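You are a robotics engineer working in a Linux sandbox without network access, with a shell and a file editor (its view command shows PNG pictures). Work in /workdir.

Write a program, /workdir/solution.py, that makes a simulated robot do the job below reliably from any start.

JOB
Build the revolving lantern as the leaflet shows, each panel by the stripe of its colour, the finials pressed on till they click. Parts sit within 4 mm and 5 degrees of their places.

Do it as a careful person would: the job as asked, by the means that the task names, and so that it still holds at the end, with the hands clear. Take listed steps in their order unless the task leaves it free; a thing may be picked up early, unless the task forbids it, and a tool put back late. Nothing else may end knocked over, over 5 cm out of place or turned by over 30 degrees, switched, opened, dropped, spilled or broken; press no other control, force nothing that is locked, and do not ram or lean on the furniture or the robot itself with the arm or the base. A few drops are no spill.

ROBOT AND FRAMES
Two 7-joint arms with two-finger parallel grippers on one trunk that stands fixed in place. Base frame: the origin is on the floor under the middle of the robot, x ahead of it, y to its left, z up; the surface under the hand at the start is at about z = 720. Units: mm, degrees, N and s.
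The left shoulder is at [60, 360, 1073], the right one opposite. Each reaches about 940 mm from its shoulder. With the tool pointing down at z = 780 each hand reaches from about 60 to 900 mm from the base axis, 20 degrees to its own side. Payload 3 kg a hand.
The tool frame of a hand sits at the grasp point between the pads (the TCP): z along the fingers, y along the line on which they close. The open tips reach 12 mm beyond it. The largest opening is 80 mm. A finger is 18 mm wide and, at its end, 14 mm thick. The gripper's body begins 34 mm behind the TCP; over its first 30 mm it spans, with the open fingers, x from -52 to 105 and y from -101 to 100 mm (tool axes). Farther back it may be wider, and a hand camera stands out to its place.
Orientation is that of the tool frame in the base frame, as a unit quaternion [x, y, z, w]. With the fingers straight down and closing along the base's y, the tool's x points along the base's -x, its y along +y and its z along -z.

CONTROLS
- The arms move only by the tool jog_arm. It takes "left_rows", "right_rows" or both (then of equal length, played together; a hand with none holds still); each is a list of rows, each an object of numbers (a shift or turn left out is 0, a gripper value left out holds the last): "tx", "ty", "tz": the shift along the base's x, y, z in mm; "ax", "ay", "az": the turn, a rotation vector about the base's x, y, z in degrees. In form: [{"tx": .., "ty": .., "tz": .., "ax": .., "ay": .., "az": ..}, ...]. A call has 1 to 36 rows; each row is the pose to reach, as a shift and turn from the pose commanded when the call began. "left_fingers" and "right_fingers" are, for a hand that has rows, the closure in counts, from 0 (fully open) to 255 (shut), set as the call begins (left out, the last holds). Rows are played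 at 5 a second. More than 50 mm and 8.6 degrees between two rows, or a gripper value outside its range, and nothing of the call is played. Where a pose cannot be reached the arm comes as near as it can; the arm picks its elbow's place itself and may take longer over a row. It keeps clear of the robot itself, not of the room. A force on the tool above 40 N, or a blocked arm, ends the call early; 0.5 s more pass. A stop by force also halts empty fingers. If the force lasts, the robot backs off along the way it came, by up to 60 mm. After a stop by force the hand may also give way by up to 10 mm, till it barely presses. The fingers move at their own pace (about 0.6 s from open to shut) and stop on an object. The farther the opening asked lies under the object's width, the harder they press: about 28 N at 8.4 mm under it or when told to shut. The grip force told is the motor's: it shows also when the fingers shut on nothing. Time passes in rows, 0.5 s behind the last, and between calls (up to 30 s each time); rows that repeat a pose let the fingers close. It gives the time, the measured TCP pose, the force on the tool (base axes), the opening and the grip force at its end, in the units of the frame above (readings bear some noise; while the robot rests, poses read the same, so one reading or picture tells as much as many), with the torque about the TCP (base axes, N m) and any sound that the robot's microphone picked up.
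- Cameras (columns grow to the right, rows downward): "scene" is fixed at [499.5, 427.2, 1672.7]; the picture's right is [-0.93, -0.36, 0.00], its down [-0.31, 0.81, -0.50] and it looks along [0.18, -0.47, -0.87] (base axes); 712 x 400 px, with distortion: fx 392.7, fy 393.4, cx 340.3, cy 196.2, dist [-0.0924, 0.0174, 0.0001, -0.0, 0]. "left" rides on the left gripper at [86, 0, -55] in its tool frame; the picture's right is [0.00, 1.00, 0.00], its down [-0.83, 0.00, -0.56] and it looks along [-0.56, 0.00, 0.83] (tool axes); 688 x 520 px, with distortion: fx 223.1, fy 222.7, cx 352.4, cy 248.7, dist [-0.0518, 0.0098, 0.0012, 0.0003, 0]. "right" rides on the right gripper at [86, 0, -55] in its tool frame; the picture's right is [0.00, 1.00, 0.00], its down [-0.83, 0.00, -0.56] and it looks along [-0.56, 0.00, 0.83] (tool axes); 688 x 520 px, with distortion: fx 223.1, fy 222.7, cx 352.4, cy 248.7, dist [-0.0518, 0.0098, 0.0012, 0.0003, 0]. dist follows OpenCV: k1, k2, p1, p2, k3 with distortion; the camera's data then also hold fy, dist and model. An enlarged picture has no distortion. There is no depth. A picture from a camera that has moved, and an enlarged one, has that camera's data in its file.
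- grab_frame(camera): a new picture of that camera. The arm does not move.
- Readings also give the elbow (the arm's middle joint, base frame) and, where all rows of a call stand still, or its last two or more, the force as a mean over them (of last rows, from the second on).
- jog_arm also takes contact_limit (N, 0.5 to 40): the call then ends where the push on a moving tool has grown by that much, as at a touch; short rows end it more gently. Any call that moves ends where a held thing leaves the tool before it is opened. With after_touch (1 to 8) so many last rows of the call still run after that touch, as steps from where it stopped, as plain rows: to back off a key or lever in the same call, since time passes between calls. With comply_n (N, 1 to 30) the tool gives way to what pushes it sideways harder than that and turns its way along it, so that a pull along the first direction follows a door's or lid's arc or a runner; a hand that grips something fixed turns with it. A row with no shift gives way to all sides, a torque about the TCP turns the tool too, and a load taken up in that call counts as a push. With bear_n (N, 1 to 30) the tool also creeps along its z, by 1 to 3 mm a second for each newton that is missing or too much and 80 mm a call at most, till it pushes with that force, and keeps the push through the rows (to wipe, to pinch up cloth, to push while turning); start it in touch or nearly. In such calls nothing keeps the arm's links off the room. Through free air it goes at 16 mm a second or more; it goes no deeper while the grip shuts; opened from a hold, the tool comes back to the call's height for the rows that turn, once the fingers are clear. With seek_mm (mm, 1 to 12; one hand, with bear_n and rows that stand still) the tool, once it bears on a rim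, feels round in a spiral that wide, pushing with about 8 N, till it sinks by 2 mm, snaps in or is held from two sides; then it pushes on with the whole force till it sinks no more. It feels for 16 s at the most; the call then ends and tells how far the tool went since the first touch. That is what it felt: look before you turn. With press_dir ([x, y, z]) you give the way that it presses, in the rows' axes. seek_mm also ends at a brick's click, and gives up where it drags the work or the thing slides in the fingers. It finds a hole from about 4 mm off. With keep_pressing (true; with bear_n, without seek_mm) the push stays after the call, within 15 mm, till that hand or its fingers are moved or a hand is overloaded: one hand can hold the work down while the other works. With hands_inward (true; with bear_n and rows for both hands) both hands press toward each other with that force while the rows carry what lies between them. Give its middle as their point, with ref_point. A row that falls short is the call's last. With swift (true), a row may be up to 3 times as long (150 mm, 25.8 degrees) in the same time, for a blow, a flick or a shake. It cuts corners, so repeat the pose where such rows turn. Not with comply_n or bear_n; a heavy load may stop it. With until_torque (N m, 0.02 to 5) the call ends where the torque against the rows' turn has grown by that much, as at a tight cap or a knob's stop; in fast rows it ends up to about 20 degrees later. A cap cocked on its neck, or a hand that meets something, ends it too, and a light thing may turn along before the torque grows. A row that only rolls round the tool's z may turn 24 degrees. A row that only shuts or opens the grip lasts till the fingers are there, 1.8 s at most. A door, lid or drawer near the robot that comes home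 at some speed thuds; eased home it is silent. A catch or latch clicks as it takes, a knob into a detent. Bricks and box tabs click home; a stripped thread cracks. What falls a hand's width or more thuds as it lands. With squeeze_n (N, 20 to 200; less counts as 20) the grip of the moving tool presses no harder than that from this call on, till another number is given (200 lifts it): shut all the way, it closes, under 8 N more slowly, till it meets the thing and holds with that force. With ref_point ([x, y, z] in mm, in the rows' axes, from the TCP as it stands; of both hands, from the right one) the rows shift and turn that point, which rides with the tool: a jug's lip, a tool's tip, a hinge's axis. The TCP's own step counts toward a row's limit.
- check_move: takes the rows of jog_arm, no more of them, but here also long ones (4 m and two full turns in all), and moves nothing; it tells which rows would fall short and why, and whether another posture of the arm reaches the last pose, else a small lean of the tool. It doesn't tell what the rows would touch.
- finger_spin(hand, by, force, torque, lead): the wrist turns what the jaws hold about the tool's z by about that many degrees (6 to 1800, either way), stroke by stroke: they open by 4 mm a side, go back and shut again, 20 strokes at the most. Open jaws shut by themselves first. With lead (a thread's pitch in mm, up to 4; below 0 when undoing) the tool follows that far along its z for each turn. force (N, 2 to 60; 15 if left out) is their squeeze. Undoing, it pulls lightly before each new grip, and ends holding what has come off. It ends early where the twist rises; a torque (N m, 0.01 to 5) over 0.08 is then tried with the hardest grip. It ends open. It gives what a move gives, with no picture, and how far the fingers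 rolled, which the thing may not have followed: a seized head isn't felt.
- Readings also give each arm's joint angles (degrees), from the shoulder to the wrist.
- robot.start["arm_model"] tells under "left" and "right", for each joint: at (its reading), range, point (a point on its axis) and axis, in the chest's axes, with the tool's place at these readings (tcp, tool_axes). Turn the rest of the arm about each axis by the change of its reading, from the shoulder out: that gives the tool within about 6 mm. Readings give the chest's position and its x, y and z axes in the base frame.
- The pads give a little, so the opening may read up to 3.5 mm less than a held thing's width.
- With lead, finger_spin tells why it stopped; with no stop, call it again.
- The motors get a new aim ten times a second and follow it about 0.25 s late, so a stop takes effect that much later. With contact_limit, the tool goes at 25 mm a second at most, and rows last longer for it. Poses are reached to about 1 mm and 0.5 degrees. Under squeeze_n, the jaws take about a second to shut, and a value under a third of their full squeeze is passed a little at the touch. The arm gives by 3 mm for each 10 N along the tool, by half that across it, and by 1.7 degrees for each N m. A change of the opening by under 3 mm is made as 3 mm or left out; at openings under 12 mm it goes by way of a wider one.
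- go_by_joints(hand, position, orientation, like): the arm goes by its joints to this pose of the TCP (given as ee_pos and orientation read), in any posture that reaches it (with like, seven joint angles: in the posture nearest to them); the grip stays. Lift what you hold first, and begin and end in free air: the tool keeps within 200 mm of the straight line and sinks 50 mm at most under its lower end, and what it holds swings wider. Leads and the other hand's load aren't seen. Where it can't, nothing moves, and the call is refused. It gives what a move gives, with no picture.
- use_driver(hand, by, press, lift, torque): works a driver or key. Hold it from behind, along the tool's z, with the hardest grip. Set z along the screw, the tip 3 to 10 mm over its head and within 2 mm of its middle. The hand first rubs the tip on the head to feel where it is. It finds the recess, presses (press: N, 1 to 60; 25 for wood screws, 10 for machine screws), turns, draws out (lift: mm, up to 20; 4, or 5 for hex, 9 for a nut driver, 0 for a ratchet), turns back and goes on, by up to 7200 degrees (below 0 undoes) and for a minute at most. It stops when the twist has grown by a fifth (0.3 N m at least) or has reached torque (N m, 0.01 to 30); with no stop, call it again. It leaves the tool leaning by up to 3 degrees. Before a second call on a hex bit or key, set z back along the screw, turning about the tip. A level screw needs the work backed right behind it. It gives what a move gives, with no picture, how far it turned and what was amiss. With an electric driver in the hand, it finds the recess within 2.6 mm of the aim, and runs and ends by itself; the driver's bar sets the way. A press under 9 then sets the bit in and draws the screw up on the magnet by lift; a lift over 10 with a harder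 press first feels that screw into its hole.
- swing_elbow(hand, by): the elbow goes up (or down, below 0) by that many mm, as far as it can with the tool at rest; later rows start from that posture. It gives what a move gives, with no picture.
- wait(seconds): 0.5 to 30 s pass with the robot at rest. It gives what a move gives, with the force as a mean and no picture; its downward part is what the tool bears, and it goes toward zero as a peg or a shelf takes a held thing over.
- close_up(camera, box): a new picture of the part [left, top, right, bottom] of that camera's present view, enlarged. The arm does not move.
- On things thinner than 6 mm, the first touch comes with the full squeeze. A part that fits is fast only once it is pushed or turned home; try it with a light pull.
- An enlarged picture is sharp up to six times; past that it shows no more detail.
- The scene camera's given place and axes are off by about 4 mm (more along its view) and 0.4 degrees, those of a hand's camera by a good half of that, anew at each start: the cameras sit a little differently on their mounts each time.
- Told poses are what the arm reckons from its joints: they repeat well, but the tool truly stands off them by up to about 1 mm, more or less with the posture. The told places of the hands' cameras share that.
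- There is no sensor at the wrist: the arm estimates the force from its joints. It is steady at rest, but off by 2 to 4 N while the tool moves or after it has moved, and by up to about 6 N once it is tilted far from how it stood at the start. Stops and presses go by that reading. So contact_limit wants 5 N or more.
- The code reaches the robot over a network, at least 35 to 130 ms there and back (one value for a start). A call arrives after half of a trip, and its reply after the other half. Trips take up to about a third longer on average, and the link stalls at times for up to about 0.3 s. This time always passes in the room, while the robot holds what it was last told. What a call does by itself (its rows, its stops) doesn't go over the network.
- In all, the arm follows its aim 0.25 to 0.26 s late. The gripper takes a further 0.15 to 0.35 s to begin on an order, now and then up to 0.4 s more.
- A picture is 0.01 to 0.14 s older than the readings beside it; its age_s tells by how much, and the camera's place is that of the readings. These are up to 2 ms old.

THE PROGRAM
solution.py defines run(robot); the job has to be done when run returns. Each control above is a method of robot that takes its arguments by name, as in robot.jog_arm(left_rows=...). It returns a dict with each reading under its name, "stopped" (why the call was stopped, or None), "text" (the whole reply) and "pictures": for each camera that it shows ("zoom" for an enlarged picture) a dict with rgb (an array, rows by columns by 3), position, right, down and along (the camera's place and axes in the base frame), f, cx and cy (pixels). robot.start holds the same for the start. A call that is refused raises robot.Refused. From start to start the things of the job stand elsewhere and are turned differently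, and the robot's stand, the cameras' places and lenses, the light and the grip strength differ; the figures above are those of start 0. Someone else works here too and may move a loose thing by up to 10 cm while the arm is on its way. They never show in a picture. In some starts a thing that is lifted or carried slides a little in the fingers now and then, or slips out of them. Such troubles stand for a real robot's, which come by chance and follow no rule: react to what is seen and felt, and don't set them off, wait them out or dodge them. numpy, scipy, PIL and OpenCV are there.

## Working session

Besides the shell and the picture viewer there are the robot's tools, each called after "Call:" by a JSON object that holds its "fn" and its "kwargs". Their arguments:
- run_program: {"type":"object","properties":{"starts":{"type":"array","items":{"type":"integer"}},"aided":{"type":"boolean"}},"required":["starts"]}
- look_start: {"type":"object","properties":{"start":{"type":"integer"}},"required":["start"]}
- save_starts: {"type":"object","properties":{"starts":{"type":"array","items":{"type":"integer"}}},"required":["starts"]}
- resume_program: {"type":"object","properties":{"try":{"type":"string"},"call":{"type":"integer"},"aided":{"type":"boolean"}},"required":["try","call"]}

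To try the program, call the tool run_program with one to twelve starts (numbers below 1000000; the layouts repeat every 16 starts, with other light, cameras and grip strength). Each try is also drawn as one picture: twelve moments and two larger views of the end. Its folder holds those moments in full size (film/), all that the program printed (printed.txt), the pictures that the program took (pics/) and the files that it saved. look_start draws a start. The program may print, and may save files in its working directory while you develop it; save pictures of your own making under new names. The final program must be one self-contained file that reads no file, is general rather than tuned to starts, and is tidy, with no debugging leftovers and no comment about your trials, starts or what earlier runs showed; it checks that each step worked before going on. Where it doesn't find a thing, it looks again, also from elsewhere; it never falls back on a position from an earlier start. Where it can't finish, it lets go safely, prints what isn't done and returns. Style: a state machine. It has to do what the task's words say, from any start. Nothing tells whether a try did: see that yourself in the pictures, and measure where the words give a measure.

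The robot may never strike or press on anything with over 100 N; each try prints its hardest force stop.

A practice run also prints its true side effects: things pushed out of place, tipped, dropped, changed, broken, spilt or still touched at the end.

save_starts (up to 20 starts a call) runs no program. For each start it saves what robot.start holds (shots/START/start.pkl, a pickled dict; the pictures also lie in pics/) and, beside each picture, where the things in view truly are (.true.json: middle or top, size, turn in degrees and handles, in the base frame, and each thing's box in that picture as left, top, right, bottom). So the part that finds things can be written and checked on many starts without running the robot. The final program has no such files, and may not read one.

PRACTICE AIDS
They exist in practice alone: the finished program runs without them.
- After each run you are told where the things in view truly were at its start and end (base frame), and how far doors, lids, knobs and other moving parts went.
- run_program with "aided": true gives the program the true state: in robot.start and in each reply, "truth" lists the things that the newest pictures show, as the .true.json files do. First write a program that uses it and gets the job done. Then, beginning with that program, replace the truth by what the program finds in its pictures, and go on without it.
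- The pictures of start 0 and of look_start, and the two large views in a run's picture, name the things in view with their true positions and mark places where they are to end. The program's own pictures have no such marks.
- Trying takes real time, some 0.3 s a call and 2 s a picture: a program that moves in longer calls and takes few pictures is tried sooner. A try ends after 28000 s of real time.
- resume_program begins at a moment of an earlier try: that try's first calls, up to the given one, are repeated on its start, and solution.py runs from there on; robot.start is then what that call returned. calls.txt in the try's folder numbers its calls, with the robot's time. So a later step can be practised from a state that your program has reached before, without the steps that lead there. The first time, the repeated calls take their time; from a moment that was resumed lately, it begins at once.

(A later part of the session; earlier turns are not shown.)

```bash
cd /workdir && cat src/f_scene.py src/g_plan.py
```

```text
# ----------------------------------------------------------------------------------------------
# Finding the things on the table.
# ----------------------------------------------------------------------------------------------
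BOARD_TOP = TABLE_TOP + BOARD_THICKNESS
WORK_AREA = (450, -750), (1100, 600)
RESTING = (5, 5, 0.5, 0.5, 0.5, 10)         # how far off a first guess of a pose may be
TIPPED = (5, 5, 5, 15, 15, 15)
GOOD_FIT = 0.42
EDGE_ON_FIT = 0.25
POLISH_TRIES = 50
PANELS = (RED_PANEL, YELLOW_PANEL)
KIT = {RED_PANEL: 2, YELLOW_PANEL: 2, CROWN: 1, CAROUSEL: 1, POST: 4, SPINDLE: 1, TEA_LIGHT: 2,
       FINIAL: 4}
STANDS = {RED_PANEL: RAILS, YELLOW_PANEL: RAILS, POST: RACK, SPINDLE: RACK, CROWN: BATTENS}
KIT_ROOM = box((-210, 110), (-480, 440), (0, 165))      # around the base


def regauged(thing):
    """Turns a round thing about its axis so that its y lies level."""
    if thing.kind.is_round and 3 < tilt_of(thing.pose) < 177:
        level = thing.pose[:3, :3].T @ np.cross(UP, thing.pose[:3, 2])
        thing.pose = thing.pose @ flat_pose(0, 0, 0, heading(level) - 90)


class Scene(Cell):
    """The cell, and the means to learn what stands where in it."""

    def __init__(self, robot):
        super().__init__(robot)
        self.base = self.board = None

    def every(self, kind):
        return [thing for thing in self.things if thing.kind is kind]

    def best_views(self, thing, views, count=4):
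        """The sharpest views of a thing, each from another place."""
        skin, solids, rated = thing.skin()[::1 + len(thing.kind.skin) // 40], self.solids(thing), []
        for view in views:
            sharpness = view.focus / view.project(thing.middle())[1]
            seen = view.shows(skin, solids).mean()
            if seen > 0.25:
                rated.append((seen ** 2 * sharpness, view))
        chosen = []
        for _, view in sorted(rated, key=lambda pair: -pair[0]):
            if all(distance(view.told, other.told) > 5 for other in chosen):
                chosen.append(view)
        return chosen[:count]

    def measure(self, thing, views, spread, reaches=(8.0,), judges=None):
        """Fits a thing to views from where it is believed to be, and gives the fit's quality."""
        fit = Fit(views, [thing], self.solids(thing))
        freedom = fit.free([thing], spread, pose(thing.middle()))
        for reach in reaches:
            fit.search(freedom, reach)
        if len(views) > 1:
            fit.free_views(views, 0.4, 0.03)
        fit.refine()
        regauged(thing)
        return fit.quality(thing, judges)

    def guesses(self, kind, frame, fallen):
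        """The poses worth trying for a kind around a rough one, with their spreads and handicaps."""
        middle, upright = apply(frame, kind.middle), tilt_of(frame) < 1
        yield (frame, RESTING, 0.0) if upright else (frame, TIPPED, 0.03)
        if kind is CROWN and upright:
            for height in (BOARD_TOP, BOARD_TOP + 8):
                yield pose(np.r_[frame[:2, 3], height], frame[:3, :3]), RESTING, 0.0
        if kind is POST and upright:
            for yaw in (22.5, 45, 67.5):
                yield frame @ flat_pose(0, 0, 0, yaw), RESTING, 0.0
        if kind is FINIAL or (kind in (TEA_LIGHT, CAROUSEL) and fallen):
            floor = round(Thing(kind, frame).skin()[:, 2].min())
            for rest in kind.rests:
                for yaw in range(0, 360, 45 if tilt_of(rest) > 1 else 360):
                    yield flat_pose(*middle[:2], floor, yaw) @ rest, (3, 3, 0.7, 2, 2, 20), 0.0
        if kind in (TEA_LIGHT, CAROUSEL) and self.board:
            local = apply(inverse(self.board.pose), middle)
            beyond = np.abs(local[:2]) - self.board.kind.solids[0].half[:2]
            for axis in np.flatnonzero(np.abs(beyond) < kind.radius):
                outward = self.board.pose[:3, axis] * np.sign(local[axis])
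                for tilt in (15, 30, 45):
                    rotation = turn(tilt * np.cross(UP, outward))
                    centre = np.r_[middle[:2], BOARD_TOP - 5 + kind.middle[2]]
                    yield pose(centre - rotation @ kind.middle, rotation), TIPPED, 0.04

    def identify(self, kind, frame, views, fallen=False):
        """The best fit of a kind near a rough pose: the thing and the fit's quality."""
        views = self.best_views(Thing(kind, frame), views)
        best = Thing(kind, frame), 0.0
        for start, spread, handicap in self.guesses(kind, frame, fallen) if views else ():
            thing = Thing(kind, start)
            reach = 8.0 + kind.radius / 20
            quality = self.measure(thing, views, spread, (reach, reach / 2)) - handicap
            if quality > best[1]:
                best = thing, quality
        best[0].views = views
        return self.polish(*best) if fallen and best[1] > GOOD_FIT / 2 else best

    def polish(self, thing, quality):
        """Starts a fit anew from poses all around the best so far that doesn't cut into things."""
        kind, random = thing.kind, np.random.default_rng(0)
        firm = [TABLE] + [solid for other in self.things if other.kind.edges is not None for solid in other.solids()]

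        def cut(other):
            return 0.03 * max(0.0, -least_gap(other.skin(), firm) - 2)

        quality, idle = quality - cut(thing), 0
        while idle < POLISH_TRIES:
            spin = turn(random.normal(size=3) * (5, 5, 25 if kind is POST else 5) * max(1, 40 / kind.radius))
            over = turn((180 * (kind in (POST, SPINDLE) and idle % 3 == 2), 0, 0))
            shift = random.normal(size=3) * np.ptp(kind.skin, axis=0).clip(50) / 10
            other = Thing(kind, thing.pose @ pose(kind.middle + shift, spin @ over) @ pose(-kind.middle))
            value = self.measure(other, thing.views, TIPPED, (12.0, 6.0)) - cut(other)
            idle = 0 if value > quality + 0.01 else idle + 1
            if value > quality:
                thing.pose, quality = other.pose, value
        return thing, quality

    def find(self, kind, count, views, area, heights, fallen=False):
        """Seeks things of a kind in an area of the views, notes them and gives them."""
        covered = [solid for thing in self.things for solid in thing.solids()
                   if thing.kind not in (BOARD, RACK, BATTENS)]
        found, rests = [], kind.rests if fallen or kind is FINIAL else kind.rests[:1]
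        for frame, score in ColourMap(views, covered, *area).candidates(kind, rests, heights, 2 * count + 3):
            taken = [solid for thing in self.every(kind) for solid in thing.solids()]
            if least_gap(Thing(kind, frame).skin(), taken) < 0:
                continue
            thing, quality = self.identify(kind, frame, views, fallen)
            self.note("find", thing, score=score, quality=quality)  #dev
            if quality > GOOD_FIT + 0.05 * fallen and least_gap(thing.skin(), taken) > -1.5:
                found.append(thing)
                self.things.append(thing)
                if len(found) == count:
                    break
        return found

    def note(self, *what, **values):  #dev
        pass  #dev

    def calibrate(self, views):
        """Finds how each camera sits on its mount from views of the base, taken all round."""
        views = [view for view in views if view.shows(self.base.skin()[::9]).mean() > 0.8]
        fit = Fit(views, [self.base], self.solids(self.base))
        fit.free([self.base], (5, 5, 0.5, 0.02, 0.02, 3))
        mounts = {hand: fit.free([view for view in views if view.hand is hand], (1.5, 1.5, 3, 0.25, 0.25, 0.25))
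                  for hand in self.hands}
        fit.refine((6.0, 5.0, 3.5))
        fit.free_views(views, 0.35, 0.03)
        fit.refine()
        for hand, mount in mounts.items():
            hand.mount_error = hand.mount_error @ mount.motion()
        quality = fit.quality(self.base)
        for view in views:
            view.pose = view.told @ view.hand.mount_error
        return quality

    def balance(self, views):
        """Takes the board's colour in each camera from the ground around the base."""
        ring = np.vstack([apply(self.base.pose, circle(60) * radius) for radius in (120, 135, 150)])
        for hand in self.hands:
            samples = [view.sample(view.project(ring)[0][None])[0, view.shows(ring, self.solids())]
                       for view in views if view.hand is hand]
            samples = np.vstack(samples + [BOARD_COLOUR])
            bright = samples[samples[:, 1] >= np.percentile(samples[:, 1], 35)]
            whole = bright[bright.max(1) < 250] if (bright.max(1) < 250).sum() > 20 else bright
            hand.board_colour = np.median(whole / whole[:, 1:2], 0) * np.median(bright[:, 1])

    def find_base(self):
        """Finds the base in a wide view, from where the hands are or from above the table."""
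        table = np.array([(x, y, BOARD_TOP) for x in (500, 950) for y in (-350, 350)])
        places = [(hand, None) for hand in self.hands]
        places += [(hand, pose((500, hand.arm.side * y, 1100), tool_rotation(0, 10)))
                   for y in (120, 300) for hand in self.hands[::-1]]
        for hand, place in places:
            if place is not None:
                self.travel(hand, place)
            found = self.find(BASE, 1, [self.picture(hand, table)], WORK_AREA, [BOARD_TOP])
            if found:
                found[0].pose = BASE.twin(found[0].pose, np.eye(4))
                return found[0]
        raise Trouble("the base is nowhere to be seen")

    def region(self, xs, ys, z):
        """The corners of a rectangle that lies as given from the base."""
        return self.base.pose[:3, 3] + [(x, y, z) for x in xs for y in ys]

    def tour(self, stops):
        """Views of some regions from each stop, which is a hand and what it is to face."""
        views = []
        for hand, regions, *wishes in stops:
            if self.face(hand, regions[0], *wishes, hidden_by=[]):
                views += [self.picture(hand, region, 20) for region in regions]
        return views

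    def find_kit(self, views):
        """Seeks the parts that are still missing, and tells whether none is missing now."""
        middle = self.base.pose[:2, 3]
        area = middle + (-300, -560), middle + (220, 520)
        for kind, count in KIT.items():
            missing = count - len(self.every(kind))
            heights = {CROWN: [BOARD_TOP + 8], TEA_LIGHT: [BOARD_TOP, TABLE_TOP],
                       CAROUSEL: [BOARD_TOP, TABLE_TOP]}.get(kind, [BOARD_TOP])
            for thing in self.find(kind, missing, views, area, heights) if missing else ():
                if kind in STANDS:
                    yaw = yaw_of((thing if kind in PANELS else self.board).pose)
                    self.things.append(Thing(STANDS[kind], flat_pose(*thing.pose[:2, 3], BOARD_TOP, yaw)))
        return all(len(self.every(kind)) == count for kind, count in KIT.items())

    def take_stock(self):
        """Looks over the table, calibrates the cameras and finds all the parts."""
        self.things, self.unexplored = [], [box((450, 1200), (-700, 700), (TABLE_TOP, 1000))]
        self.base = self.find_base()
        middle = self.base.pose[:3, 3]
        self.board = Thing(BOARD, pose(middle + (-41, 0, -BOARD_THICKNESS)))
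        self.things = [self.base, self.board]
        leaflet = Thing(LEAFLET, pose(middle + (135, 20, -BOARD_THICKNESS)))
        self.unexplored = [KIT_ROOM.moved(pose(middle))] + leaflet.solids()
        base, centre = self.region((-80, 80), (-80, 80), 28), self.region((-230, 110), (-170, 170), 8)
        right, left = self.region((-240, 130), (-490, -90), 8), self.region((-230, 110), (90, 430), 50)
        far = self.region((-40, 150), (-490, -90), 8)
        views = self.tour([
            (self.right, [right, base], 200, 55, 400, 0), (self.right, [base, centre], 180, 55, 290, 0),
            (self.right, [base, centre], -90, 55, 290, 90), (self.right, [far, right, base], 0, 80, 380, 180),
            (self.left, [left, base], 170, 50, 380, 0), (self.left, [base, centre], 135, 55, 290, 0),
            (self.left, [base, centre], 90, 55, 290, -90), (self.left, [left, base], 0, 80, 400, 180)])
        if self.calibrate(views) < GOOD_FIT:
            raise Trouble("the views of the base don't agree")
        self.balance(views)
        self.board.pose = pose(self.base.pose[:3, 3] + (-41, 0, -BOARD_THICKNESS))
        self.measure(self.board, views, (30, 30, 0.02, 0.02, 0.02, 2), (40, 15, 6))
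        wide = [view for view in views if view.focus < 500]
        behind = middle[:2] + (60, -350), middle[:2] + (420, 350)
        if not self.find(LEAFLET, 1, wide, behind, [TABLE_TOP]):
            self.things.append(leaflet)
        del self.unexplored[1:]
        for y in (-290, -440, -150, 0, 200, None):
            if self.find_kit(views):
                self.unexplored = []
                return
            if y is None:
                raise Trouble("not all the parts are to be seen")
            hand = self.right if middle[1] + y < 0 else self.left
            near, far = (self.region(xs, (y - 110, y + 110), 8) for xs in ((-240, 0), (-40, 170)))
            views += self.tour([(hand, [far, near], 0, 75, 270, 180),
                                (hand, [near, far], 90 * hand.arm.side, 55, 280)])

    def confirm(self, thing, hand):
        """Measures a thing anew in a picture from a hand near it; tells whether it is still there."""
        view, believed = self.picture(hand, thing.skin(), 22), thing.pose
        views = [view] + self.best_views(thing, thing.views, 3)
        fit = Fit(views, [thing], self.solids(thing))
        fit.free([thing], (1.5, 1.5, 0.7, 1.5, 1.5, 2), pose(thing.middle()))
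        fit.free_views(views[1:], 1.0, 0.1)
        whole = fit.free(views[1:] + [thing], (1.2, 1.2, 0.5, 0.02, 0.02, 0.02), pose(thing.middle()))
        fit.search(whole, 4.0, views=[view])
        fit.refine()
        quality = fit.quality(thing, [view])
        self.note("confirm", thing, views=[view], quality=quality, moved=thing.middle() - apply(believed, thing.kind.middle))  #dev
        if quality < GOOD_FIT:
            thing.pose = believed
        return quality >= (EDGE_ON_FIT if thing.kind in PANELS else GOOD_FIT)

    def seek(self, thing):
        """Finds a thing again that may not be where it was believed to be, looking ever wider."""
        centre, views = np.r_[thing.middle()[:2], BOARD_TOP], []
        hands = sorted(self.hands, key=lambda hand: np.linalg.norm(hand.arm.shoulder - centre))
        heights = [BOARD_TOP, TABLE_TOP] + [apply(other.pose, other.kind.top)[2] for other in self.things
                                            if other.kind in (BASE, CROWN) and other is not thing]
        self.things.remove(thing)
        self.unexplored = [cylinder(100 + thing.kind.radius, (0, thing.kind.top[2])).moved(pose(centre))]
        try:
            for span, hand in ((130, hands[0]), (260, hands[0]), (260, hands[1]), (450, hands[0])):
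                region = centre + [(x * span, y * span, 0) for x, y in CORNERS]
                core = centre + (region - centre) * 90 / span
                views += self.tour([(hand, [core, region], azimuth + span / 4, elevation, 190 + span / 2)
                                    for azimuth, elevation in ((150, 60), (40, 75), (-90, 65))])
                near, quality = self.identify(thing.kind, thing.pose, views, True)
                self.note("find", near, quality=quality)  #dev
                if quality > GOOD_FIT + 0.08:
                    self.things.append(near)
                elif not self.find(thing.kind, 1, views, (centre[:2] - span, centre[:2] + span), heights, True):
                    continue
                found = self.things.pop()
                self.note("found", found, views=found.views)  #dev
                thing.pose, thing.views, thing.in_doubt = found.pose, found.views, False
                return
        finally:
            self.things.append(thing)
            self.unexplored = []
        raise Lost(f"a {thing.kind.name} is lost")


# ----------------------------------------------------------------------------------------------
# Planning: the places in the lantern, and the hand and grip that bring a thing to a place.
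# ----------------------------------------------------------------------------------------------
PICK_RISE = 40.0           # from a grip up to where the hand comes from and goes to
PALM_ROOM, FINGER_ROOM, ARM_ROOM = 3.0, 0.8, 6.0
DRAGS = (0, 15, 30, 44, 58)
PROP_TILT = 12.0           # of a panel that leans on another


class Seat:
    """A place in the lantern.

    A part goes into it from straight above, for the last stretch (depth) led by the base or by
    the parts in the seats that are its guides. It is first measured higher up by hover."""

    def __init__(self, step, kind, local, depth, guides=(), hover=12.0):
        self.step, self.kind, self.local = step, kind, local
        self.depth, self.guides, self.hover = depth, guides, hover
        self.thing = None

    def entry(self, base):
        """The pose in which a part begins to go in, as the guides truly stand."""
        frame = shifted(base @ self.local, self.depth * UP)
        if not self.guides:
            return frame
        meant = np.array([apply(base @ seat.local, seat.kind.top) for seat in self.guides])
        found = np.array([apply(seat.thing.pose, seat.kind.top) for seat in self.guides])
        arms, moves = meant - meant.mean(0), found - meant
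        yaw = math.degrees(np.cross(arms, moves)[:, 2].sum() / ((arms ** 2).sum() + 1))
        return shifted(frame, moves.mean(0) * (1, 1, 0)) @ flat_pose(0, 0, 0, yaw)


def lantern_seats():
    """All the seats, in the order of the leaflet's steps and the far ones first."""
    shoulder = BASE_HEIGHT + BAR_LENGTH
    lights = [Seat(2, TEA_LIGHT, pose((0, side * WELL_OFFSET, BASE_HEIGHT - WELL_DEPTH)), WELL_DEPTH)
              for side in (1, -1)]
    spindle = Seat(3, SPINDLE, pose(UP * (BASE_HEIGHT - SPINDLE_DEPTH)), SPINDLE_DEPTH)
    carousel = Seat(4, CAROUSEL, pose(UP * (BASE_HEIGHT + CAROUSEL_LIFT)),
                    SPINDLE.top[2] - SPINDLE_DEPTH - CAROUSEL_LIFT, [spindle])
    posts = [Seat(5, POST, pose((x * POST_OFFSET, y * POST_OFFSET, BASE_HEIGHT - TENON_LENGTH)),
                  TENON_LENGTH) for x in (1, -1) for y in (1, -1)]
    panels = []
    for kind, x, y in ((RED_PANEL, 1, 0), (YELLOW_PANEL, 0, 1), (YELLOW_PANEL, 0, -1), (RED_PANEL, -1, 0)):
        local = flat_pose(x * POST_OFFSET, y * POST_OFFSET, BASE_HEIGHT, 90 * x)
        guides = [post for post in posts if post.local[:2, 3] @ (x, y) > 0]
        panels.append(Seat(6, kind, local, BAR_LENGTH, guides, PEG_LENGTH + 10))
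    crown = Seat(7, CROWN, pose(UP * shoulder), PEG_LENGTH, posts)
    finials = [Seat(8, FINIAL, pose((*post.local[:2, 3], shoulder + CROWN_THICKNESS)),
                    PEG_LENGTH - CROWN_THICKNESS, [post]) for post in posts]
    return lights + [spindle, carousel] + posts + panels + [crown] + finials


def rising(tool):
    """The way up that keeps the pads in their planes."""
    return unit(UP - tool[2, 1] * tool[:3, 1])


class Places:
    """Poses that a thing may be taken from or put to, what each costs, and the rise from it."""

    def __init__(self, frames, costs=0.0, rises=PICK_RISE):
        self.frames = np.array(frames).reshape(-1, 4, 4)
        self.costs, self.rises = (np.broadcast_to(values, len(self.frames)) for values in (costs, rises))


class Stance:
    """A way for a hand to stand at a thing: the thing's pose, the tool's, and the opening."""

    def __init__(self, places, index, tool, opening, cost):
        self.index, self.frame, self.rise = index, places.frames[index], places.rises[index]
        self.tool, self.opening, self.cost = tool, opening, cost
        self.above = shifted(tool, self.rise * rising(tool))
        self.posture = None            # at the pose above


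class Plan:
    def __init__(self, hand, thing, grip, pick, place):
        self.hand, self.thing, self.grip, self.pick, self.place = hand, thing, grip, pick, place
        self.cost = grip.penalty + pick.cost + place.cost
        self.support = None            # what the thing is to lean on


class Planner(Scene):
    """The scene, and the means to choose how to move the things in it."""

    def __init__(self, robot):
        super().__init__(robot)
        self.failures = []             # tool poses that have led to trouble

    def stance(self, hand, grip, places, solids, limit, barred):
        """The cheapest stance under a limit with room for the hand, or None.

        The places with the barred indices are left out, and those without room are added to them."""
        tools = places.frames @ grip.tool
        raised = tools + places.rises[:, None, None] * (pose(UP) - np.eye(4))
        slack = np.minimum(hand.arm.slack(tools), hand.arm.slack(raised))
        easy = tool_rotation(heading(tools[0, :3, 3] - hand.arm.shoulder), 15)
        costs = places.costs + angles_from(easy, tools) / 70 + (np.maximum(0, 40 - slack) / 16) ** 2
        for failure in self.failures:
            near = np.linalg.norm(tools[:, :3, 3] - failure[:3, 3], axis=1) < 15
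            costs += 3.0 * (near & (angles_from(failure[:3, :3], tools) < 25))
        costs[(slack < 0) | (tools[:, 2, 2] > -0.15)] = np.inf
        costs[barred] = np.inf
        left = np.flatnonzero(costs < limit)
        corners = (PALM_CORNERS @ tools[left, :3, :3].transpose(0, 2, 1) + tools[left, None, :3, 3]).reshape(-1, 3)
        gaps = np.minimum(self.board.solids()[0].gap(corners), corners[:, 2] - TABLE_TOP)
        costs[left[gaps.reshape(-1, len(PALM_CORNERS)).min(1) < PALM_ROOM]] = np.inf
        best = None
        for i in np.argsort(costs):
            if costs[i] >= limit:
                break
            way = [shifted(tools[i], rise * rising(tools[i]))
                   for rise in np.linspace(0, places.rises[i], 2 + int(places.rises[i] // 30))]
            room = least_gap(apply(way[0], PALM_SKIN), solids)
            if room >= PALM_ROOM:
                room = min(room, *(least_gap(apply(tool, PALM_SKIN), solids) for tool in way[1:]))
            if room < PALM_ROOM:
                barred.append(i)
                continue
            for spare in (16, 11, 7):
                fingers = np.vstack([finger_skin(grip.width + spare), finger_skin(grip.width)])
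                gap = least_gap(np.vstack([apply(tool, fingers) for tool in way]), solids)
                cost = costs[i] + max(0, 10 - room) / 2 + max(0, 3 - gap) + (16 - spare) / 8
                if gap >= FINGER_ROOM and cost < limit:
                    best = Stance(places, i, tools[i], grip.width + spare, cost)
                    limit = cost
                if gap > 3:
                    break
        return best

    def posed(self, hand, stance, solids, barred):
        """Finds the arm a posture for a stance, or else bars it; tells whether there is one."""
        postures = hand.arm.postures(stance.above, hand.joints)
        for posture in sorted(postures, key=lambda joints: np.abs(joints - hand.joints).sum()):
            path = hand.arm.follow(posture, [stance.tool])
            if path is not None:
                middles, radii = hand.arm.balls(path[[0, -1]])
                if min(least_gap(balls, solids, radii) for balls in middles) > ARM_ROOM:
                    stance.posture = posture
                    return True
        barred.append(stance.index)
        return False

    def plan(self, thing, places, limit=np.inf, without=()):
        """The cheapest plan under a limit to take a thing and bring it to one of the places."""
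        solids, best = self.solids(thing, *without), None
        starts = Places(thing.pose @ thing.kind.symmetries, rises=max(PICK_RISE, thing.sunk + 12))
        for grip, hand in itertools.product(thing.kind.grips, self.hands):
            no_picks, no_places = [], []
            while len(no_places) < 300:
                left = limit - grip.penalty
                pick = self.stance(hand, grip, starts, solids, left, no_picks)
                place = pick and self.stance(hand, grip, places, solids, left - pick.cost, no_places)
                if not place:
                    break
                if self.posed(hand, pick, solids, no_picks) and self.posed(hand, place, solids, no_places):
                    best = Plan(hand, thing, grip, pick, place)
                    limit = best.cost - 0.3
                    break
        return best

    def replan(self, plan, places):
        """The plan for a thing that is in the hand already, as it sits there, or None."""
        hand, solids, barred = plan.hand, self.solids(plan.thing), []
        grip = Grip(inverse(hand.hold), plan.grip.width, 0.0)
        while place := self.stance(hand, grip, places, solids, np.inf, barred):
            if self.posed(hand, place, solids, barred):
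                return Plan(hand, plan.thing, grip, plan.pick, place)
        return None

    def seat_places(self, seat, base):
        """Where a part may be let go in its seat; a panel may slide the last of the way by itself."""
        shorts = np.array((0.0, 10.0, 20.0) if seat.kind in PANELS else (0.0,))
        frames = [shifted(base @ seat.local, short * UP) @ seat.kind.symmetries for short in shorts]
        shorts = shorts.repeat(seat.kind.turns)
        return Places(frames, shorts / 4, seat.depth + seat.hover - shorts)

    def free_spots(self, thing, keep_off, upright=True):
        """Places on the board for a thing, with room around it and clear of some solids.

        A lying thing may be let go with a tilt that it rights itself from. If it isn't to be
        upright, it lies with its top towards the robot."""
        xs, ys = np.meshgrid(np.arange(-140, 141, 10), np.arange(-400, 401, 10))
        points = apply(self.board.pose, np.c_[xs.ravel(), ys.ravel(), np.full(xs.size, BOARD_THICKNESS)])
        radius = thing.kind.skin[:, 0].max()
        others = [solid for other in self.things if other not in (thing, self.board) for solid in other.solids()]
        room, away = (np.min([solid.gap(points + 12 * UP) for solid in solids], 0) - radius
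                      for solids in (others, keep_off))
        reach = np.max([np.linalg.norm((points - hand.arm.shoulder)[:, :2], axis=1) for hand in self.hands], 0)
        costs = (np.maximum(0, 45 - room) / 12 + np.maximum(0, 85 - away) / 12
                 + np.maximum(0, reach - 740) / 60)
        costs[(room < 18) | (away < 45)] = np.inf
        if upright:
            leans = (0, 8, 14, 19) if tilt_of(thing.pose) > 60 else (0,)
            ways = [(flat_pose(0, 0, 1.0 + radius * math.sin(math.radians(tilt)), yaw)
                     @ pose(rotation=turn((0, tilt, 0))), (tilt / 8) ** 2)
                    for yaw in range(0, 360, 15) for tilt in leans]
        else:
            ways = [(flat_pose(0, 0, 1.0, yaw) @ thing.kind.rests[1] @ roll, abs(yaw - 180) / 30)
                    for yaw in range(90, 271, 30) for roll in thing.kind.symmetries[::thing.kind.turns // 4]]
        frames, prices = [], []
        for _ in range(12):
            i = costs.argmin()
            for frame, price in ways if np.isfinite(costs[i]) else ():
                skin = apply(frame, thing.kind.skin[::4]) + points[i]
                if upright or min(least_gap(skin, others), least_gap(skin, keep_off) - 25) > 10:
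                    frames.append(shifted(frame, points[i]))
                    prices.append(costs[i] + price)
            costs[np.linalg.norm(points - points[i], axis=1) < 35] = np.inf
        return Places(frames, prices) if frames else None

    def leaning_places(self, panel, upright):
        """Poses in which a panel leans towards an upright one with an end jutting out past it."""
        plane = panel.kind.twin(flat_pose(*upright.pose[:3, 3], yaw_of(upright.pose)), flat_pose(0, 0, 0, -90))
        for side, jut in itertools.product((0, 180), (-50, 50)):
            def leaning(foot):
                return plane @ flat_pose(0, 0, 1.0, side) @ pose((jut, foot, 0), turn((PROP_TILT, 0, 0)))

            edge = spaced((-52, -1.5, 117), (52, -1.5, 117), 4)
            for foot in np.arange(40.0, 15.0, -0.5):
                if least_gap(apply(leaning(foot), edge), upright.solids()) < 1.0:
                    frame = leaning(foot + 0.5)
                    if least_gap(apply(frame, panel.kind.skin), self.solids(panel, upright, self.board)) > 1:
                        yield frame
                    break
```

```bash
cd /workdir && cat src/e_motion.py src/h_skills.py
```

```text
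# ----------------------------------------------------------------------------------------------
# The robot among the things: clearance, routes, moves and pictures.
# ----------------------------------------------------------------------------------------------
FULL_OPENING = 80.0
ROUTE_CLEARANCE = 16.0
ROW_SHIFT, ROW_TURN, MOST_ROWS = 45.0, 7.8, 36
SAFE_HEIGHTS = (0, 860, 900, 940, 980, 1020, 1060, 1100, 1160)
ARM_MARGIN = 35.0          # by which the robot keeps its arms farther apart than their shapes need
CROWDED = "other arm"      # in a reply that tells why a row falls short


class Trouble(Exception):
    """A step didn't work as meant."""
    weight = 1


class NoWay(Trouble):
    """A hand can't get to where it is wanted."""


class Slipped(Trouble):
    """A thing has left the fingers."""


class Lost(Trouble):
    """A thing isn't to be found."""
    weight = 3


class LanternMoved(Trouble):
    """The base isn't where it was believed to be."""


class Hand:
    """An arm with its gripper and its camera."""

    def __init__(self, start, name):
        self.name, self.arm = name, Kinematics(start, name)
        self.load = None               # the thing that it holds
        self.hold = None               # that thing's pose in the tool frame
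        self.grip_width = 0.0          # the opening when it took that thing
        self.aim = None                # the pose commanded, which rows count from
        self.read(start)
        self.lens = start["pictures"][name]
        self.mount = inverse(self.pose) @ camera_pose(self.lens)
        self.mount_error, self.board_colour = np.eye(4), BOARD_COLOUR
        self.home = pose((420, self.arm.side * 470, 1120), TOOL_DOWN)

    def read(self, reply):
        rotation = Rotation.from_quat(reply[self.name + "_orientation"]).as_matrix()
        self.settle(pose(reply[self.name + "_ee_pos"], rotation))
        self.joints = np.array(reply[self.name + "_joint angles"], float)
        self.opening = float(reply[self.name + "_gripper_width"])
        if self.aim is None or reply["stopped"]:
            self.aim = self.pose

    def aimed_at(self, target):
        """Notes a command; the arm always rests within its dead band of the pose commanded."""
        off = max(distance(self.pose, target) / 0.9, angle_between(self.pose, target) / 0.6)
        self.aim = target if off <= 1 else between(self.pose, target, 0 if off > 3 else 1 / off)

    def settle(self, tool):
        self.pose = tool
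        if self.load:
            self.load.pose = tool @ self.hold

    def holds(self):
        """Whether the fingers are still as far apart as when they took their load."""
        return self.opening > self.grip_width - min(4.0, 0.6 * self.grip_width)

    def gripper(self, tool):
        return [solid.moved(tool) for solid in PALM[:3] + finger_solids(self.opening)]

    def solids(self, tool=None, joints=None, margin=0.0):
        """The hand and the arm with a margin, as they stand or at another pose."""
        tool, joints = (self.pose, self.joints) if tool is None else (tool, joints)
        middles, radii = self.arm.balls(joints)
        return self.gripper(tool) + [solid.moved(tool) for solid in PALM[3:] + [CAMERA_BODY]] + [
            Solid(pose(middle), (radius, radius, 0.8 * radius), True)
            for middle, radius in zip(middles[0], radii + margin)]


def paced(poses, steps):
    """Poses one row apart along a path, no farther than the step that each stretch allows."""
    times = [0.0]
    for a, b, step in zip(poses, poses[1:], steps):
        shift, spin = distance(a, b), angle_between(a, b)
        times.append(times[-1] + max((shift + 1.5 * spin) / step, shift / ROW_SHIFT,
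                                     spin / ROW_TURN, 1e-6))
    places = np.interp(np.linspace(0, times[-1], math.ceil(times[-1]) + 1)[1:],
                       times, np.arange(len(poses)))
    stretches = np.minimum(places.astype(int), len(poses) - 2)
    return [between(poses[i], poses[i + 1], place - i) for i, place in zip(stretches, places)]


def row_to(target, start):
    spin = turn_vector(target[:3, :3] @ start[:3, :3].T)
    values = np.r_[target[:3, 3] - start[:3, 3], spin].round(3).tolist()
    return dict(zip(("tx", "ty", "tz", "ax", "ay", "az"), values))


def counts(opening):
    return int(round(255 * (1 - np.clip(opening / FULL_OPENING, 0, 1))))


class Cell:
    """The robot and the things that it knows of."""

    def __init__(self, robot):
        self.robot = robot
        self.left, self.right = self.hands = [Hand(robot.start, name) for name in ("left", "right")]
        self.things = []
        self.unexplored = []           # solids around what hasn't been looked at yet
        self.heard = ""

    def call(self, control, **arguments):
        try:
            reply = getattr(self.robot, control)(**arguments)
        except self.robot.Refused as refusal:
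            raise Trouble(f"{control} was refused: {refusal}") from refusal
        self.heard += str(reply.get("heard") or "")
        for hand in self.hands:
            if hand.name + "_ee_pos" in reply:
                hand.read(reply)
        return reply

    def other(self, hand):
        return self.right if hand is self.left else self.left

    def solids(self, *without):
        return [TABLE] + [solid for thing in self.things if thing not in without
                          for solid in thing.solids()]

    def play(self, hand, poses, opening=None, **options):
        """Leads the tool through poses, one to a row, and gives the last call's reply."""
        if opening is not None:
            options[hand.name + "_fingers"] = counts(opening)
        while True:
            near = itertools.takewhile(lambda target: angle_between(target, hand.aim) < 170, poses[:MOST_ROWS])
            rows = [row_to(target, hand.aim) for target in near]
            reply = self.call("jog_arm", **{hand.name + "_rows": rows}, **options)
            reached, poses = poses[len(rows) - 1], poses[len(rows):]
            if not reply["stopped"]:
                hand.aimed_at(reached)
            if hand.load and opening is None and not hand.holds():
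                raise Slipped(f"a {hand.load.kind.name} has slipped out of the fingers")
            if CROWDED in reply["text"] and distance(hand.pose, reached) > 2:
                raise NoWay("the arms are in each other's way")
            if reply["stopped"] or not poses or distance(hand.pose, reached) > 4:
                return reply

    def glide(self, hand, waypoints, step=15.0, rest=1, **options):
        """Moves straight from waypoint to waypoint."""
        poses = [row for a, b in zip([hand.aim] + waypoints, waypoints)
                 for row in paced([a, b], [step])]
        return self.play(hand, poses + poses[-1:] * rest, **options)

    def clearances(self, hand, joints, opening, solids):
        """The room around the hand, its load and its arm, at each posture of a path."""
        skin = [PALM_SKIN[::2], finger_skin(opening)[::2], finger_skin(hand.opening)[1::2]]
        skin = np.vstack(skin + ([apply(hand.hold, hand.load.kind.skin)] if hand.load else []))
        middles, radii = hand.arm.balls(joints)
        for tool, balls in zip(hand.arm.forward(joints)[0], middles):
            yield min(least_gap(apply(tool, skin), solids), least_gap(balls, solids, radii))

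    def exits(self, hand, tool, joints, height, aside, opening, solids):
        """Clear ways from a pose, first aside and then up to a height, as postures and their room."""
        rise, first = max(0.0, height - tool[2, 3]), shifted(tool, aside)
        for back in (0.0, 0.5) if rise else (0.0,):
            top = hand.arm.within_reach(shifted(first, rise * (UP - back * tool[:3, 2] * (1, 1, 0))))
            path = hand.arm.follow(joints, [first] * any(aside) + ([top] if rise else []))
            if path is not None:
                room = list(self.clearances(hand, path, opening, solids))
                if min(room) > min(room[0], 8.0) - 2:
                    yield path, room

    def route(self, hand, target, posture, opening, solids):
        """The rows of a clear way to the target in that posture, or None."""
        lowest, afar = min(hand.pose[2, 3], target[2, 3]), distance(hand.pose, target) > 70
        heights = [height for height in SAFE_HEIGHTS
                   if height > lowest or (height == 0 and (lowest >= SAFE_HEIGHTS[1] or not afar))]
        outward, ways_in = np.array((0, hand.arm.side, 0)), {}
        asides = 0 * outward, 130 * outward, -110 * hand.pose[:3, 2], 130 * outward - (130, 0, 0)
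        for aside, height in itertools.product(asides, heights):
            if height not in ways_in:
                ways_in[height] = list(self.exits(hand, target, posture, height, asides[0], opening, solids))
            for (up, first), (down, last) in itertools.product(
                    self.exits(hand, hand.pose, hand.joints, height, aside, opening, solids), ways_in[height]):
                count = math.ceil(np.abs(down[-1] - up[-1]) @ (8, 8, 6, 6, 2, 3, 1.5) / 30) + 1
                joints = np.vstack([up, np.linspace(up[-1], down[-1], count + 1)[1:-1], down[::-1]])
                tools = [hand.aim, *hand.arm.forward(joints)[0][1:-1], target]
                done = np.cumsum([0] + [distance(a, b) + angle_between(a, b)
                                        for a, b in zip(tools, tools[1:])])
                needed = np.minimum(first[0] + 0.15 * done, last[0] + 0.15 * (done[-1] - done))
                across, room = slice(len(up), -len(down)), list(first)
                for gap, need in zip(self.clearances(hand, joints[across], opening, solids), needed[across]):
                    if gap < min(need, ROUTE_CLEARANCE) - 2:
                        break
                    room.append(gap)
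                else:
                    room = np.maximum(room + last[::-1], 0.0)
                    return paced(tools, 12 + 1.2 * np.minimum(room[:-1], room[1:]))
        return None

    def travel(self, hand, target, posture=None, opening=None, alone=True):
        """Goes to the target by a clear way, if need be by way of home. Alone: the other goes home."""
        other = self.other(hand)
        if alone:
            self.withdraw(other)
        width = hand.opening if opening is None else opening
        for _ in range(4):
            postures = hand.arm.postures(target, hand.joints) if posture is None else [posture]
            if not postures:
                break
            goal = min(postures, key=lambda joints: np.abs(joints - hand.joints).sum())
            apart = next(self.clearances(hand, hand.joints[None], width, other.solids()))
            solids = self.solids(hand.load) + self.unexplored
            solids += other.solids(margin=np.clip(apart - 10, 0, ARM_MARGIN))
            rows = self.route(hand, target, goal, width, solids)
            if rows:
                reply = self.play(hand, rows + rows[-1:], opening)
                if reply["stopped"]:
                    raise Trouble(f"the {hand.name} hand was stopped: {reply['stopped']}")
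                self.raise_elbow(hand, goal)
                if distance(hand.pose, target) < 3 and angle_between(hand.pose, target) < 2:
                    return
            elif alone and target is not hand.home and distance(hand.pose, hand.home) > 10:
                self.travel(hand, hand.home)
            else:
                break
        raise NoWay(f"the {hand.name} hand finds no way to {target[:3, 3].round()}")

    def raise_elbow(self, hand, posture):
        """Brings the elbow back up if the arm has let it sink below that of the posture meant."""
        meant, found = hand.arm.forward([posture, hand.joints])[1][:, 3, 2]
        if meant - found > 20:
            self.call("swing_elbow", hand=hand.name, by=float(meant - found))
            self.note("elbow", by=float(meant - found), left=float(meant - hand.arm.forward(hand.joints)[1][0, 3, 2]))  #dev

    def withdraw(self, hand):
        """Takes a hand home; if the other one bars the way, that one goes home first."""
        if distance(hand.pose, hand.home) < 10:
            return
        try:
            self.travel(hand, hand.home, alone=False)
        except NoWay:
            for one in (self.other(hand), hand):
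                self.travel(one, one.home, alone=False)

    def has_room(self, hand, target):
        """Whether the robot would let a hand go straight to a pose past the other arm."""
        rows = [row_to(between(hand.aim, target, share), hand.aim) for share in (0.2, 0.6, 1.0)]
        return CROWDED not in self.call("check_move", **{hand.name + "_rows": rows})["text"]

    def picture(self, hand, points, margin=10.0):
        """An enlarged picture from a hand's camera that shows the points and a margin around."""
        lens, local = hand.lens, apply(inverse(hand.pose @ hand.mount), np.atleast_2d(points))
        depth = np.maximum(local[:, 2], 10.0)
        flat = np.clip(local[:, :2] / depth[:, None], -1.8, 1.8)
        square = (flat ** 2).sum(1, keepdims=True)
        flat *= 1 + lens["dist"][0] * square + lens["dist"][1] * square ** 2
        pixels = flat * lens["f"] + (lens["cx"], lens["cy"])
        size = np.array(lens["rgb"].shape[1::-1], float)
        border = (margin * lens["f"] / depth)[:, None]
        low, high = np.clip((pixels - border).min(0), 0, size), np.clip((pixels + border).max(0), 0, size)
        span = size * max(((high - low) / size).max(), 1 / 6)
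        corner = np.clip((low + high - span) / 2, 0, size - span)
        reply = self.call("close_up", camera=hand.name,
                          box=np.r_[corner, corner + span].round().astype(int).tolist())
        blockers = hand.gripper(hand.pose) + self.other(hand).solids()
        return View(reply["pictures"]["zoom"], hand, blockers)

    def viewpoints(self, hand, points, azimuth, elevation, reach, spin=None, period=360.0,
                   keep_off=(), hidden_by=None):
        """Tool poses and postures from which the camera sees the points, the best first.

        It is wanted at that azimuth (within the period), elevation and reach from them."""
        points = np.atleast_2d(points)
        target = points.mean(0)
        outward = heading(target - hand.arm.shoulder)
        turns = np.array([tool_rotation(outward + swing, lean, roll)
                          for swing in (-50, -25, 0, 25, 50) for lean in (0, 20, 40, 60)
                          for roll in ((-90, 0, 90, 180) if spin is None else (spin,))])
        eyes = [target + turn((0, 0, around)) @ turn((0, -up, 0)) @ (far, 0, 0)
                for around in azimuth + np.arange(0, 360, 22.5)
                for up in (elevation - 15, elevation, elevation + 15)
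                for far in (0.8 * reach, reach, 1.25 * reach, 1.6 * reach)]
        tools = np.tile(np.eye(4), (len(eyes), len(turns), 1, 1))
        tools[..., :3, :3] = turns
        tools[..., :3, 3] = np.array(eyes)[:, None] - turns @ hand.mount[:3, 3]
        tools = np.vstack([hand.aim[None], tools.reshape(-1, 4, 4)])
        cameras = tools @ hand.mount
        ways = cameras[:, :3, 3] - target
        local = (points - cameras[:, None, :3, 3]) @ cameras[:, :3, :3]
        aside, under = np.degrees(np.arctan2(local[..., :2].transpose(2, 0, 1), local[..., 2]))
        framing = ((aside / 45) ** 6 + ((under + 15) / 32) ** 6).mean(1)
        far = np.linalg.norm(ways, axis=1)
        around = wrapped(np.degrees(np.arctan2(ways[:, 1], ways[:, 0])) - azimuth, period)
        up = np.degrees(np.arcsin(ways[:, 2] / far))
        cost = ((around * np.cos(np.radians(elevation)) / 22) ** 2 + ((up - elevation) / 18) ** 2
                + (np.log(far / reach) / 0.3) ** 2 + framing
                + angles_from(hand.pose[:3, :3], tools) / 150 + 1.5)
        cost[0] += -1.5 if spin is None else np.inf
        cost[(hand.arm.slack(tools) < 5) | (framing > 12)] = np.inf
        solids = self.solids(hand.load) + self.unexplored + list(keep_off)
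        hidden_by = self.solids(hand.load) if hidden_by is None else hidden_by
        waiting = [(cost[i], False, i) for i in np.argsort(cost)[:500] if np.isfinite(cost[i])]
        while waiting:
            total, rated, i = heapq.heappop(waiting)
            if not rated:
                blocked = hidden(cameras[i][:3, 3], points, hidden_by + hand.gripper(tools[i]), -0.6)
                heapq.heappush(waiting, (total + 12 * blocked.mean(), True, i))
            elif least_gap(apply(tools[i], PALM_SKIN[::3]), solids) >= 20:
                for posture in hand.arm.postures(tools[i], hand.joints) if i else [hand.joints]:
                    if next(self.clearances(hand, posture[None], hand.opening, solids)) > 20:
                        yield tools[i], posture
                        break

    def face(self, hand, points, *wishes, alone=True, suits=lambda: True, **more):
        """Brings a hand's camera to a good view of the points that suits; tells whether it could."""
        for tool, posture in itertools.islice(self.viewpoints(hand, points, *wishes, **more), 8):
            try:
                if distance(tool, hand.aim) > 0:
                    self.travel(hand, tool, posture, alone=alone)
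            except NoWay:
                continue
            if suits():
                return True
        return False


# ----------------------------------------------------------------------------------------------
# Skills: gripping, measuring a held part against its seat, steering it, and letting go.
# ----------------------------------------------------------------------------------------------
TOUCH = 7.0                # N; the push at which a guarded move ends
GIVE = 4.5                 # how far short of its aim a light touch at the end leaves the tool
PRESS = 33.0               # N; the most that a finial is pressed with
PRESS_TRAVEL = 16.0        # beyond the touch; the arm gives by so much under a firm push
PLACE_SHIFT, PLACE_TURN = 4.0, 5.0


class Builder(Planner):
    """The planner, the lantern's seats and the single moves of the work."""

    def __init__(self, robot):
        super().__init__(robot)
        self.seats = lantern_seats()

    def lantern(self):
        return [self.base] + [seat.thing for seat in self.seats if seat.thing]

    def loose(self, kind):
        return [thing for thing in self.every(kind) if thing not in self.lantern()]

    def set_fingers(self, hand, opening):
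        self.play(hand, [hand.aim], opening)

    def grip(self, hand, thing, grip, tool):
        """Comes down on a thing with open fingers and closes them on it."""
        above, opening = shifted(tool, 14 * rising(tool)), hand.opening
        self.glide(hand, [above, tool], step=8.0, contact_limit=TOUCH + 1)
        if distance(hand.pose, tool) > GIVE:
            raise Trouble(f"the fingers met something on the way to a {thing.kind.name}")
        self.set_fingers(hand, 0.0)
        self.note("grip", thing, width=hand.opening, off=hand.pose[:3, 3] - tool[:3, 3])  #dev
        if not max(0.5, grip.width - 6) < hand.opening < grip.width + 4:
            self.set_fingers(hand, opening)
            raise Trouble(f"the fingers didn't close on a {thing.kind.name}")
        hand.load, hand.hold, hand.grip_width = thing, inverse(grip.tool), hand.opening
        thing.views, thing.support, thing.sunk = [], None, 0.0

    def rise(self, hand, by, way=None):
        self.glide(hand, [shifted(hand.aim, by * (rising(hand.aim) if way is None else way))],
                   step=8.0, rest=0, contact_limit=2 * TOUCH)

    def let_go(self, hand, opening):
        self.set_fingers(hand, opening)
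        hand.load = hand.hold = None
        self.rise(hand, PICK_RISE)

    def post_watcher(self, hand, points, lowest):
        """Brings the other hand to look at the points along the fingers' closing line.

        It leaves room for the hand to go down to the lowest pose. Gives the hands that see them."""
        watcher, path = self.other(hand), hand.arm.follow(hand.joints, [lowest])
        keep_off = hand.solids(margin=ARM_MARGIN)
        keep_off += hand.solids(lowest, path[-1], ARM_MARGIN) if path is not None else []
        top = shifted(hand.pose, 25 * UP)
        keep_off += hand.gripper(top) + [CAMERA_BODY.moved(top)] + hand.load.solids()
        aslant = 45 if hand.load.kind is FINIAL else 0

        def leaves_room():
            nearer = 8 * unit((watcher.pose - hand.pose)[:3, 3] * (1, 1, 0))
            return self.has_room(hand, shifted(lowest, nearer - PRESS_TRAVEL * UP))

        if self.face(watcher, points, heading(hand.pose[:3, 1]) + aslant, 35, 230, alone=False,
                     suits=leaves_room, period=180 - 2 * aslant, keep_off=keep_off,
                     hidden_by=self.solids(hand.load) + hand.solids()):
            return [hand, watcher]
        self.travel(watcher, watcher.home, alone=False)
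        return [hand]

    def gauge(self, thing, seat, lookers, holder=None):
        """Measures a part and the lantern around its seat in the same pictures.

        The lantern is placed as the first of the lookers reckons it. Gives the part's quality."""
        near = [guide.thing for guide in seat.guides] + self.every(CROWN) * (seat.kind is FINIAL)
        mouth = apply(seat.entry(self.base.pose), seat.kind.skin * (1, 1, 0))
        views = [self.picture(hand, np.vstack([mouth, thing.skin()]), 34) for hand in lookers]
        before, frame = self.base.pose, pose(mouth.mean(0))
        fit = Fit(views, [thing, self.base] + near, self.solids(thing, self.base, *near))
        whole = fit.free([self.base] + near + [thing] * (holder is None), (1.2, 1.2, 0.6, 0.1, 0.1, 0.5), frame)
        plays = [fit.free([other], (0.3, 0.3, 0.3, 0.7, 0.7, 1.0 if other.kind is CROWN else 2.0))
                 for other in near]
        fit.search(whole, 3.0, [self.base] + near, views[:1])
        for view in views[1:]:
            fit.search(fit.free([view], (1.3, 1.3, 1.3, 0.08, 0.08, 0.08), frame), 4.0, [self.base] + near, [view])
        for other, play in zip(near, plays):
            fit.search(play, 4.0, [other])
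        if holder:
            play, pitch = 1.5 if thing.kind.is_round else 0.6, min(2.5, thing.kind.radius / 15)
            own = fit.free([thing], (2.0, 1.0, 2.0, min(play, pitch), pitch, play), holder.pose)
        else:
            own = fit.free([thing], (1.5, 1.5, 1.5, 1.5, 1.5, 2.0), pose(thing.middle()))
        fit.search(own, 5.0, [thing])
        fit.refine()
        quality = fit.quality(thing)
        if quality < GOOD_FIT + 0.1:
            quality = fit.start_over(own, thing, (4, 1, 5, 1.5, 10, 1.5) if holder else (5, 5, 5, 4, 4, 4))
        for other in self.lantern():
            if other not in fit.things:
                other.pose = self.base.pose @ inverse(before) @ other.pose
        frame_quality = max(fit.quality(other) for other in [self.base] + near)
        self.note("gauge", thing, views=views, things=fit.things, q=quality, fq=frame_quality, own=own.value, whole=whole.value[[0, 1, 2, 5]])  #dev
        if frame_quality < GOOD_FIT:
            raise LanternMoved("the lantern isn't where it was")
        if holder:
            holder.hold = inverse(holder.pose) @ thing.pose
        return quality

    def find_lantern(self):
        """Finds the base anew, and takes it that the parts on it have moved along."""
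        before, parts = self.base.pose, self.lantern()[1:]
        hand = min(self.hands, key=lambda hand: (hand.load is not None, abs(hand.arm.shoulder[1] - before[1, 3])))
        top = self.region((-80, 80), (-80, 80), BASE_HEIGHT)
        views = self.tour([(hand, [top], azimuth, 45, 300) for azimuth in (180, 180 - 55 * hand.arm.side)])
        if not views or self.measure(self.base, views, (4, 4, 0.3, 0.05, 0.05, 2), (14.0, 5.0)) < GOOD_FIT:
            self.base.pose = before
            self.seek(self.base)
        self.base.pose, self.base.in_doubt = BASE.twin(self.base.pose, before), False
        for part in parts:
            part.pose = self.base.pose @ inverse(before) @ part.pose

    def steer(self, hand, goal, **options):
        """Brings the held part to a pose, turning it only if its tilt or yaw is truly off."""
        thing = hand.load
        goal = thing.kind.twin(goal, thing.pose)
        if angle_between(goal, thing.pose) > 0.55:
            target = goal @ inverse(thing.pose) @ hand.aim
        else:
            target = shifted(hand.aim, goal[:3, 3] - thing.pose[:3, 3])
        return self.glide(hand, [target], **options)

    def slide(self, hand, position, **options):
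        """Shifts the held part's origin to a position without turning it."""
        return self.glide(hand, [shifted(hand.aim, position - hand.load.pose[:3, 3])], **options)

    def push_down(self, hand, by):
        """Presses down by so much at most, and tells whether a click has been heard."""
        self.glide(hand, [shifted(hand.aim, -by * UP)], step=1.5, rest=2, contact_limit=PRESS)
        return "snap" in self.heard or "click" in self.heard

    def depth_in(self, thing, seat):
        """How far the highest point of a part's underside is past its seat's entry."""
        underside = apply(thing.pose, thing.kind.skin * (1, 1, 0))
        return seat.entry(self.base.pose)[2, 3] - underside[:, 2].max()

    def misfit(self, seat, thing):
        """How far a part is from its place: in mm at its middle, and in degrees."""
        place = seat.kind.twin(self.base.pose @ seat.local, thing.pose)
        return (float(np.linalg.norm(apply(place, seat.kind.middle) - thing.middle())),
                angle_between(place, thing.pose))
```

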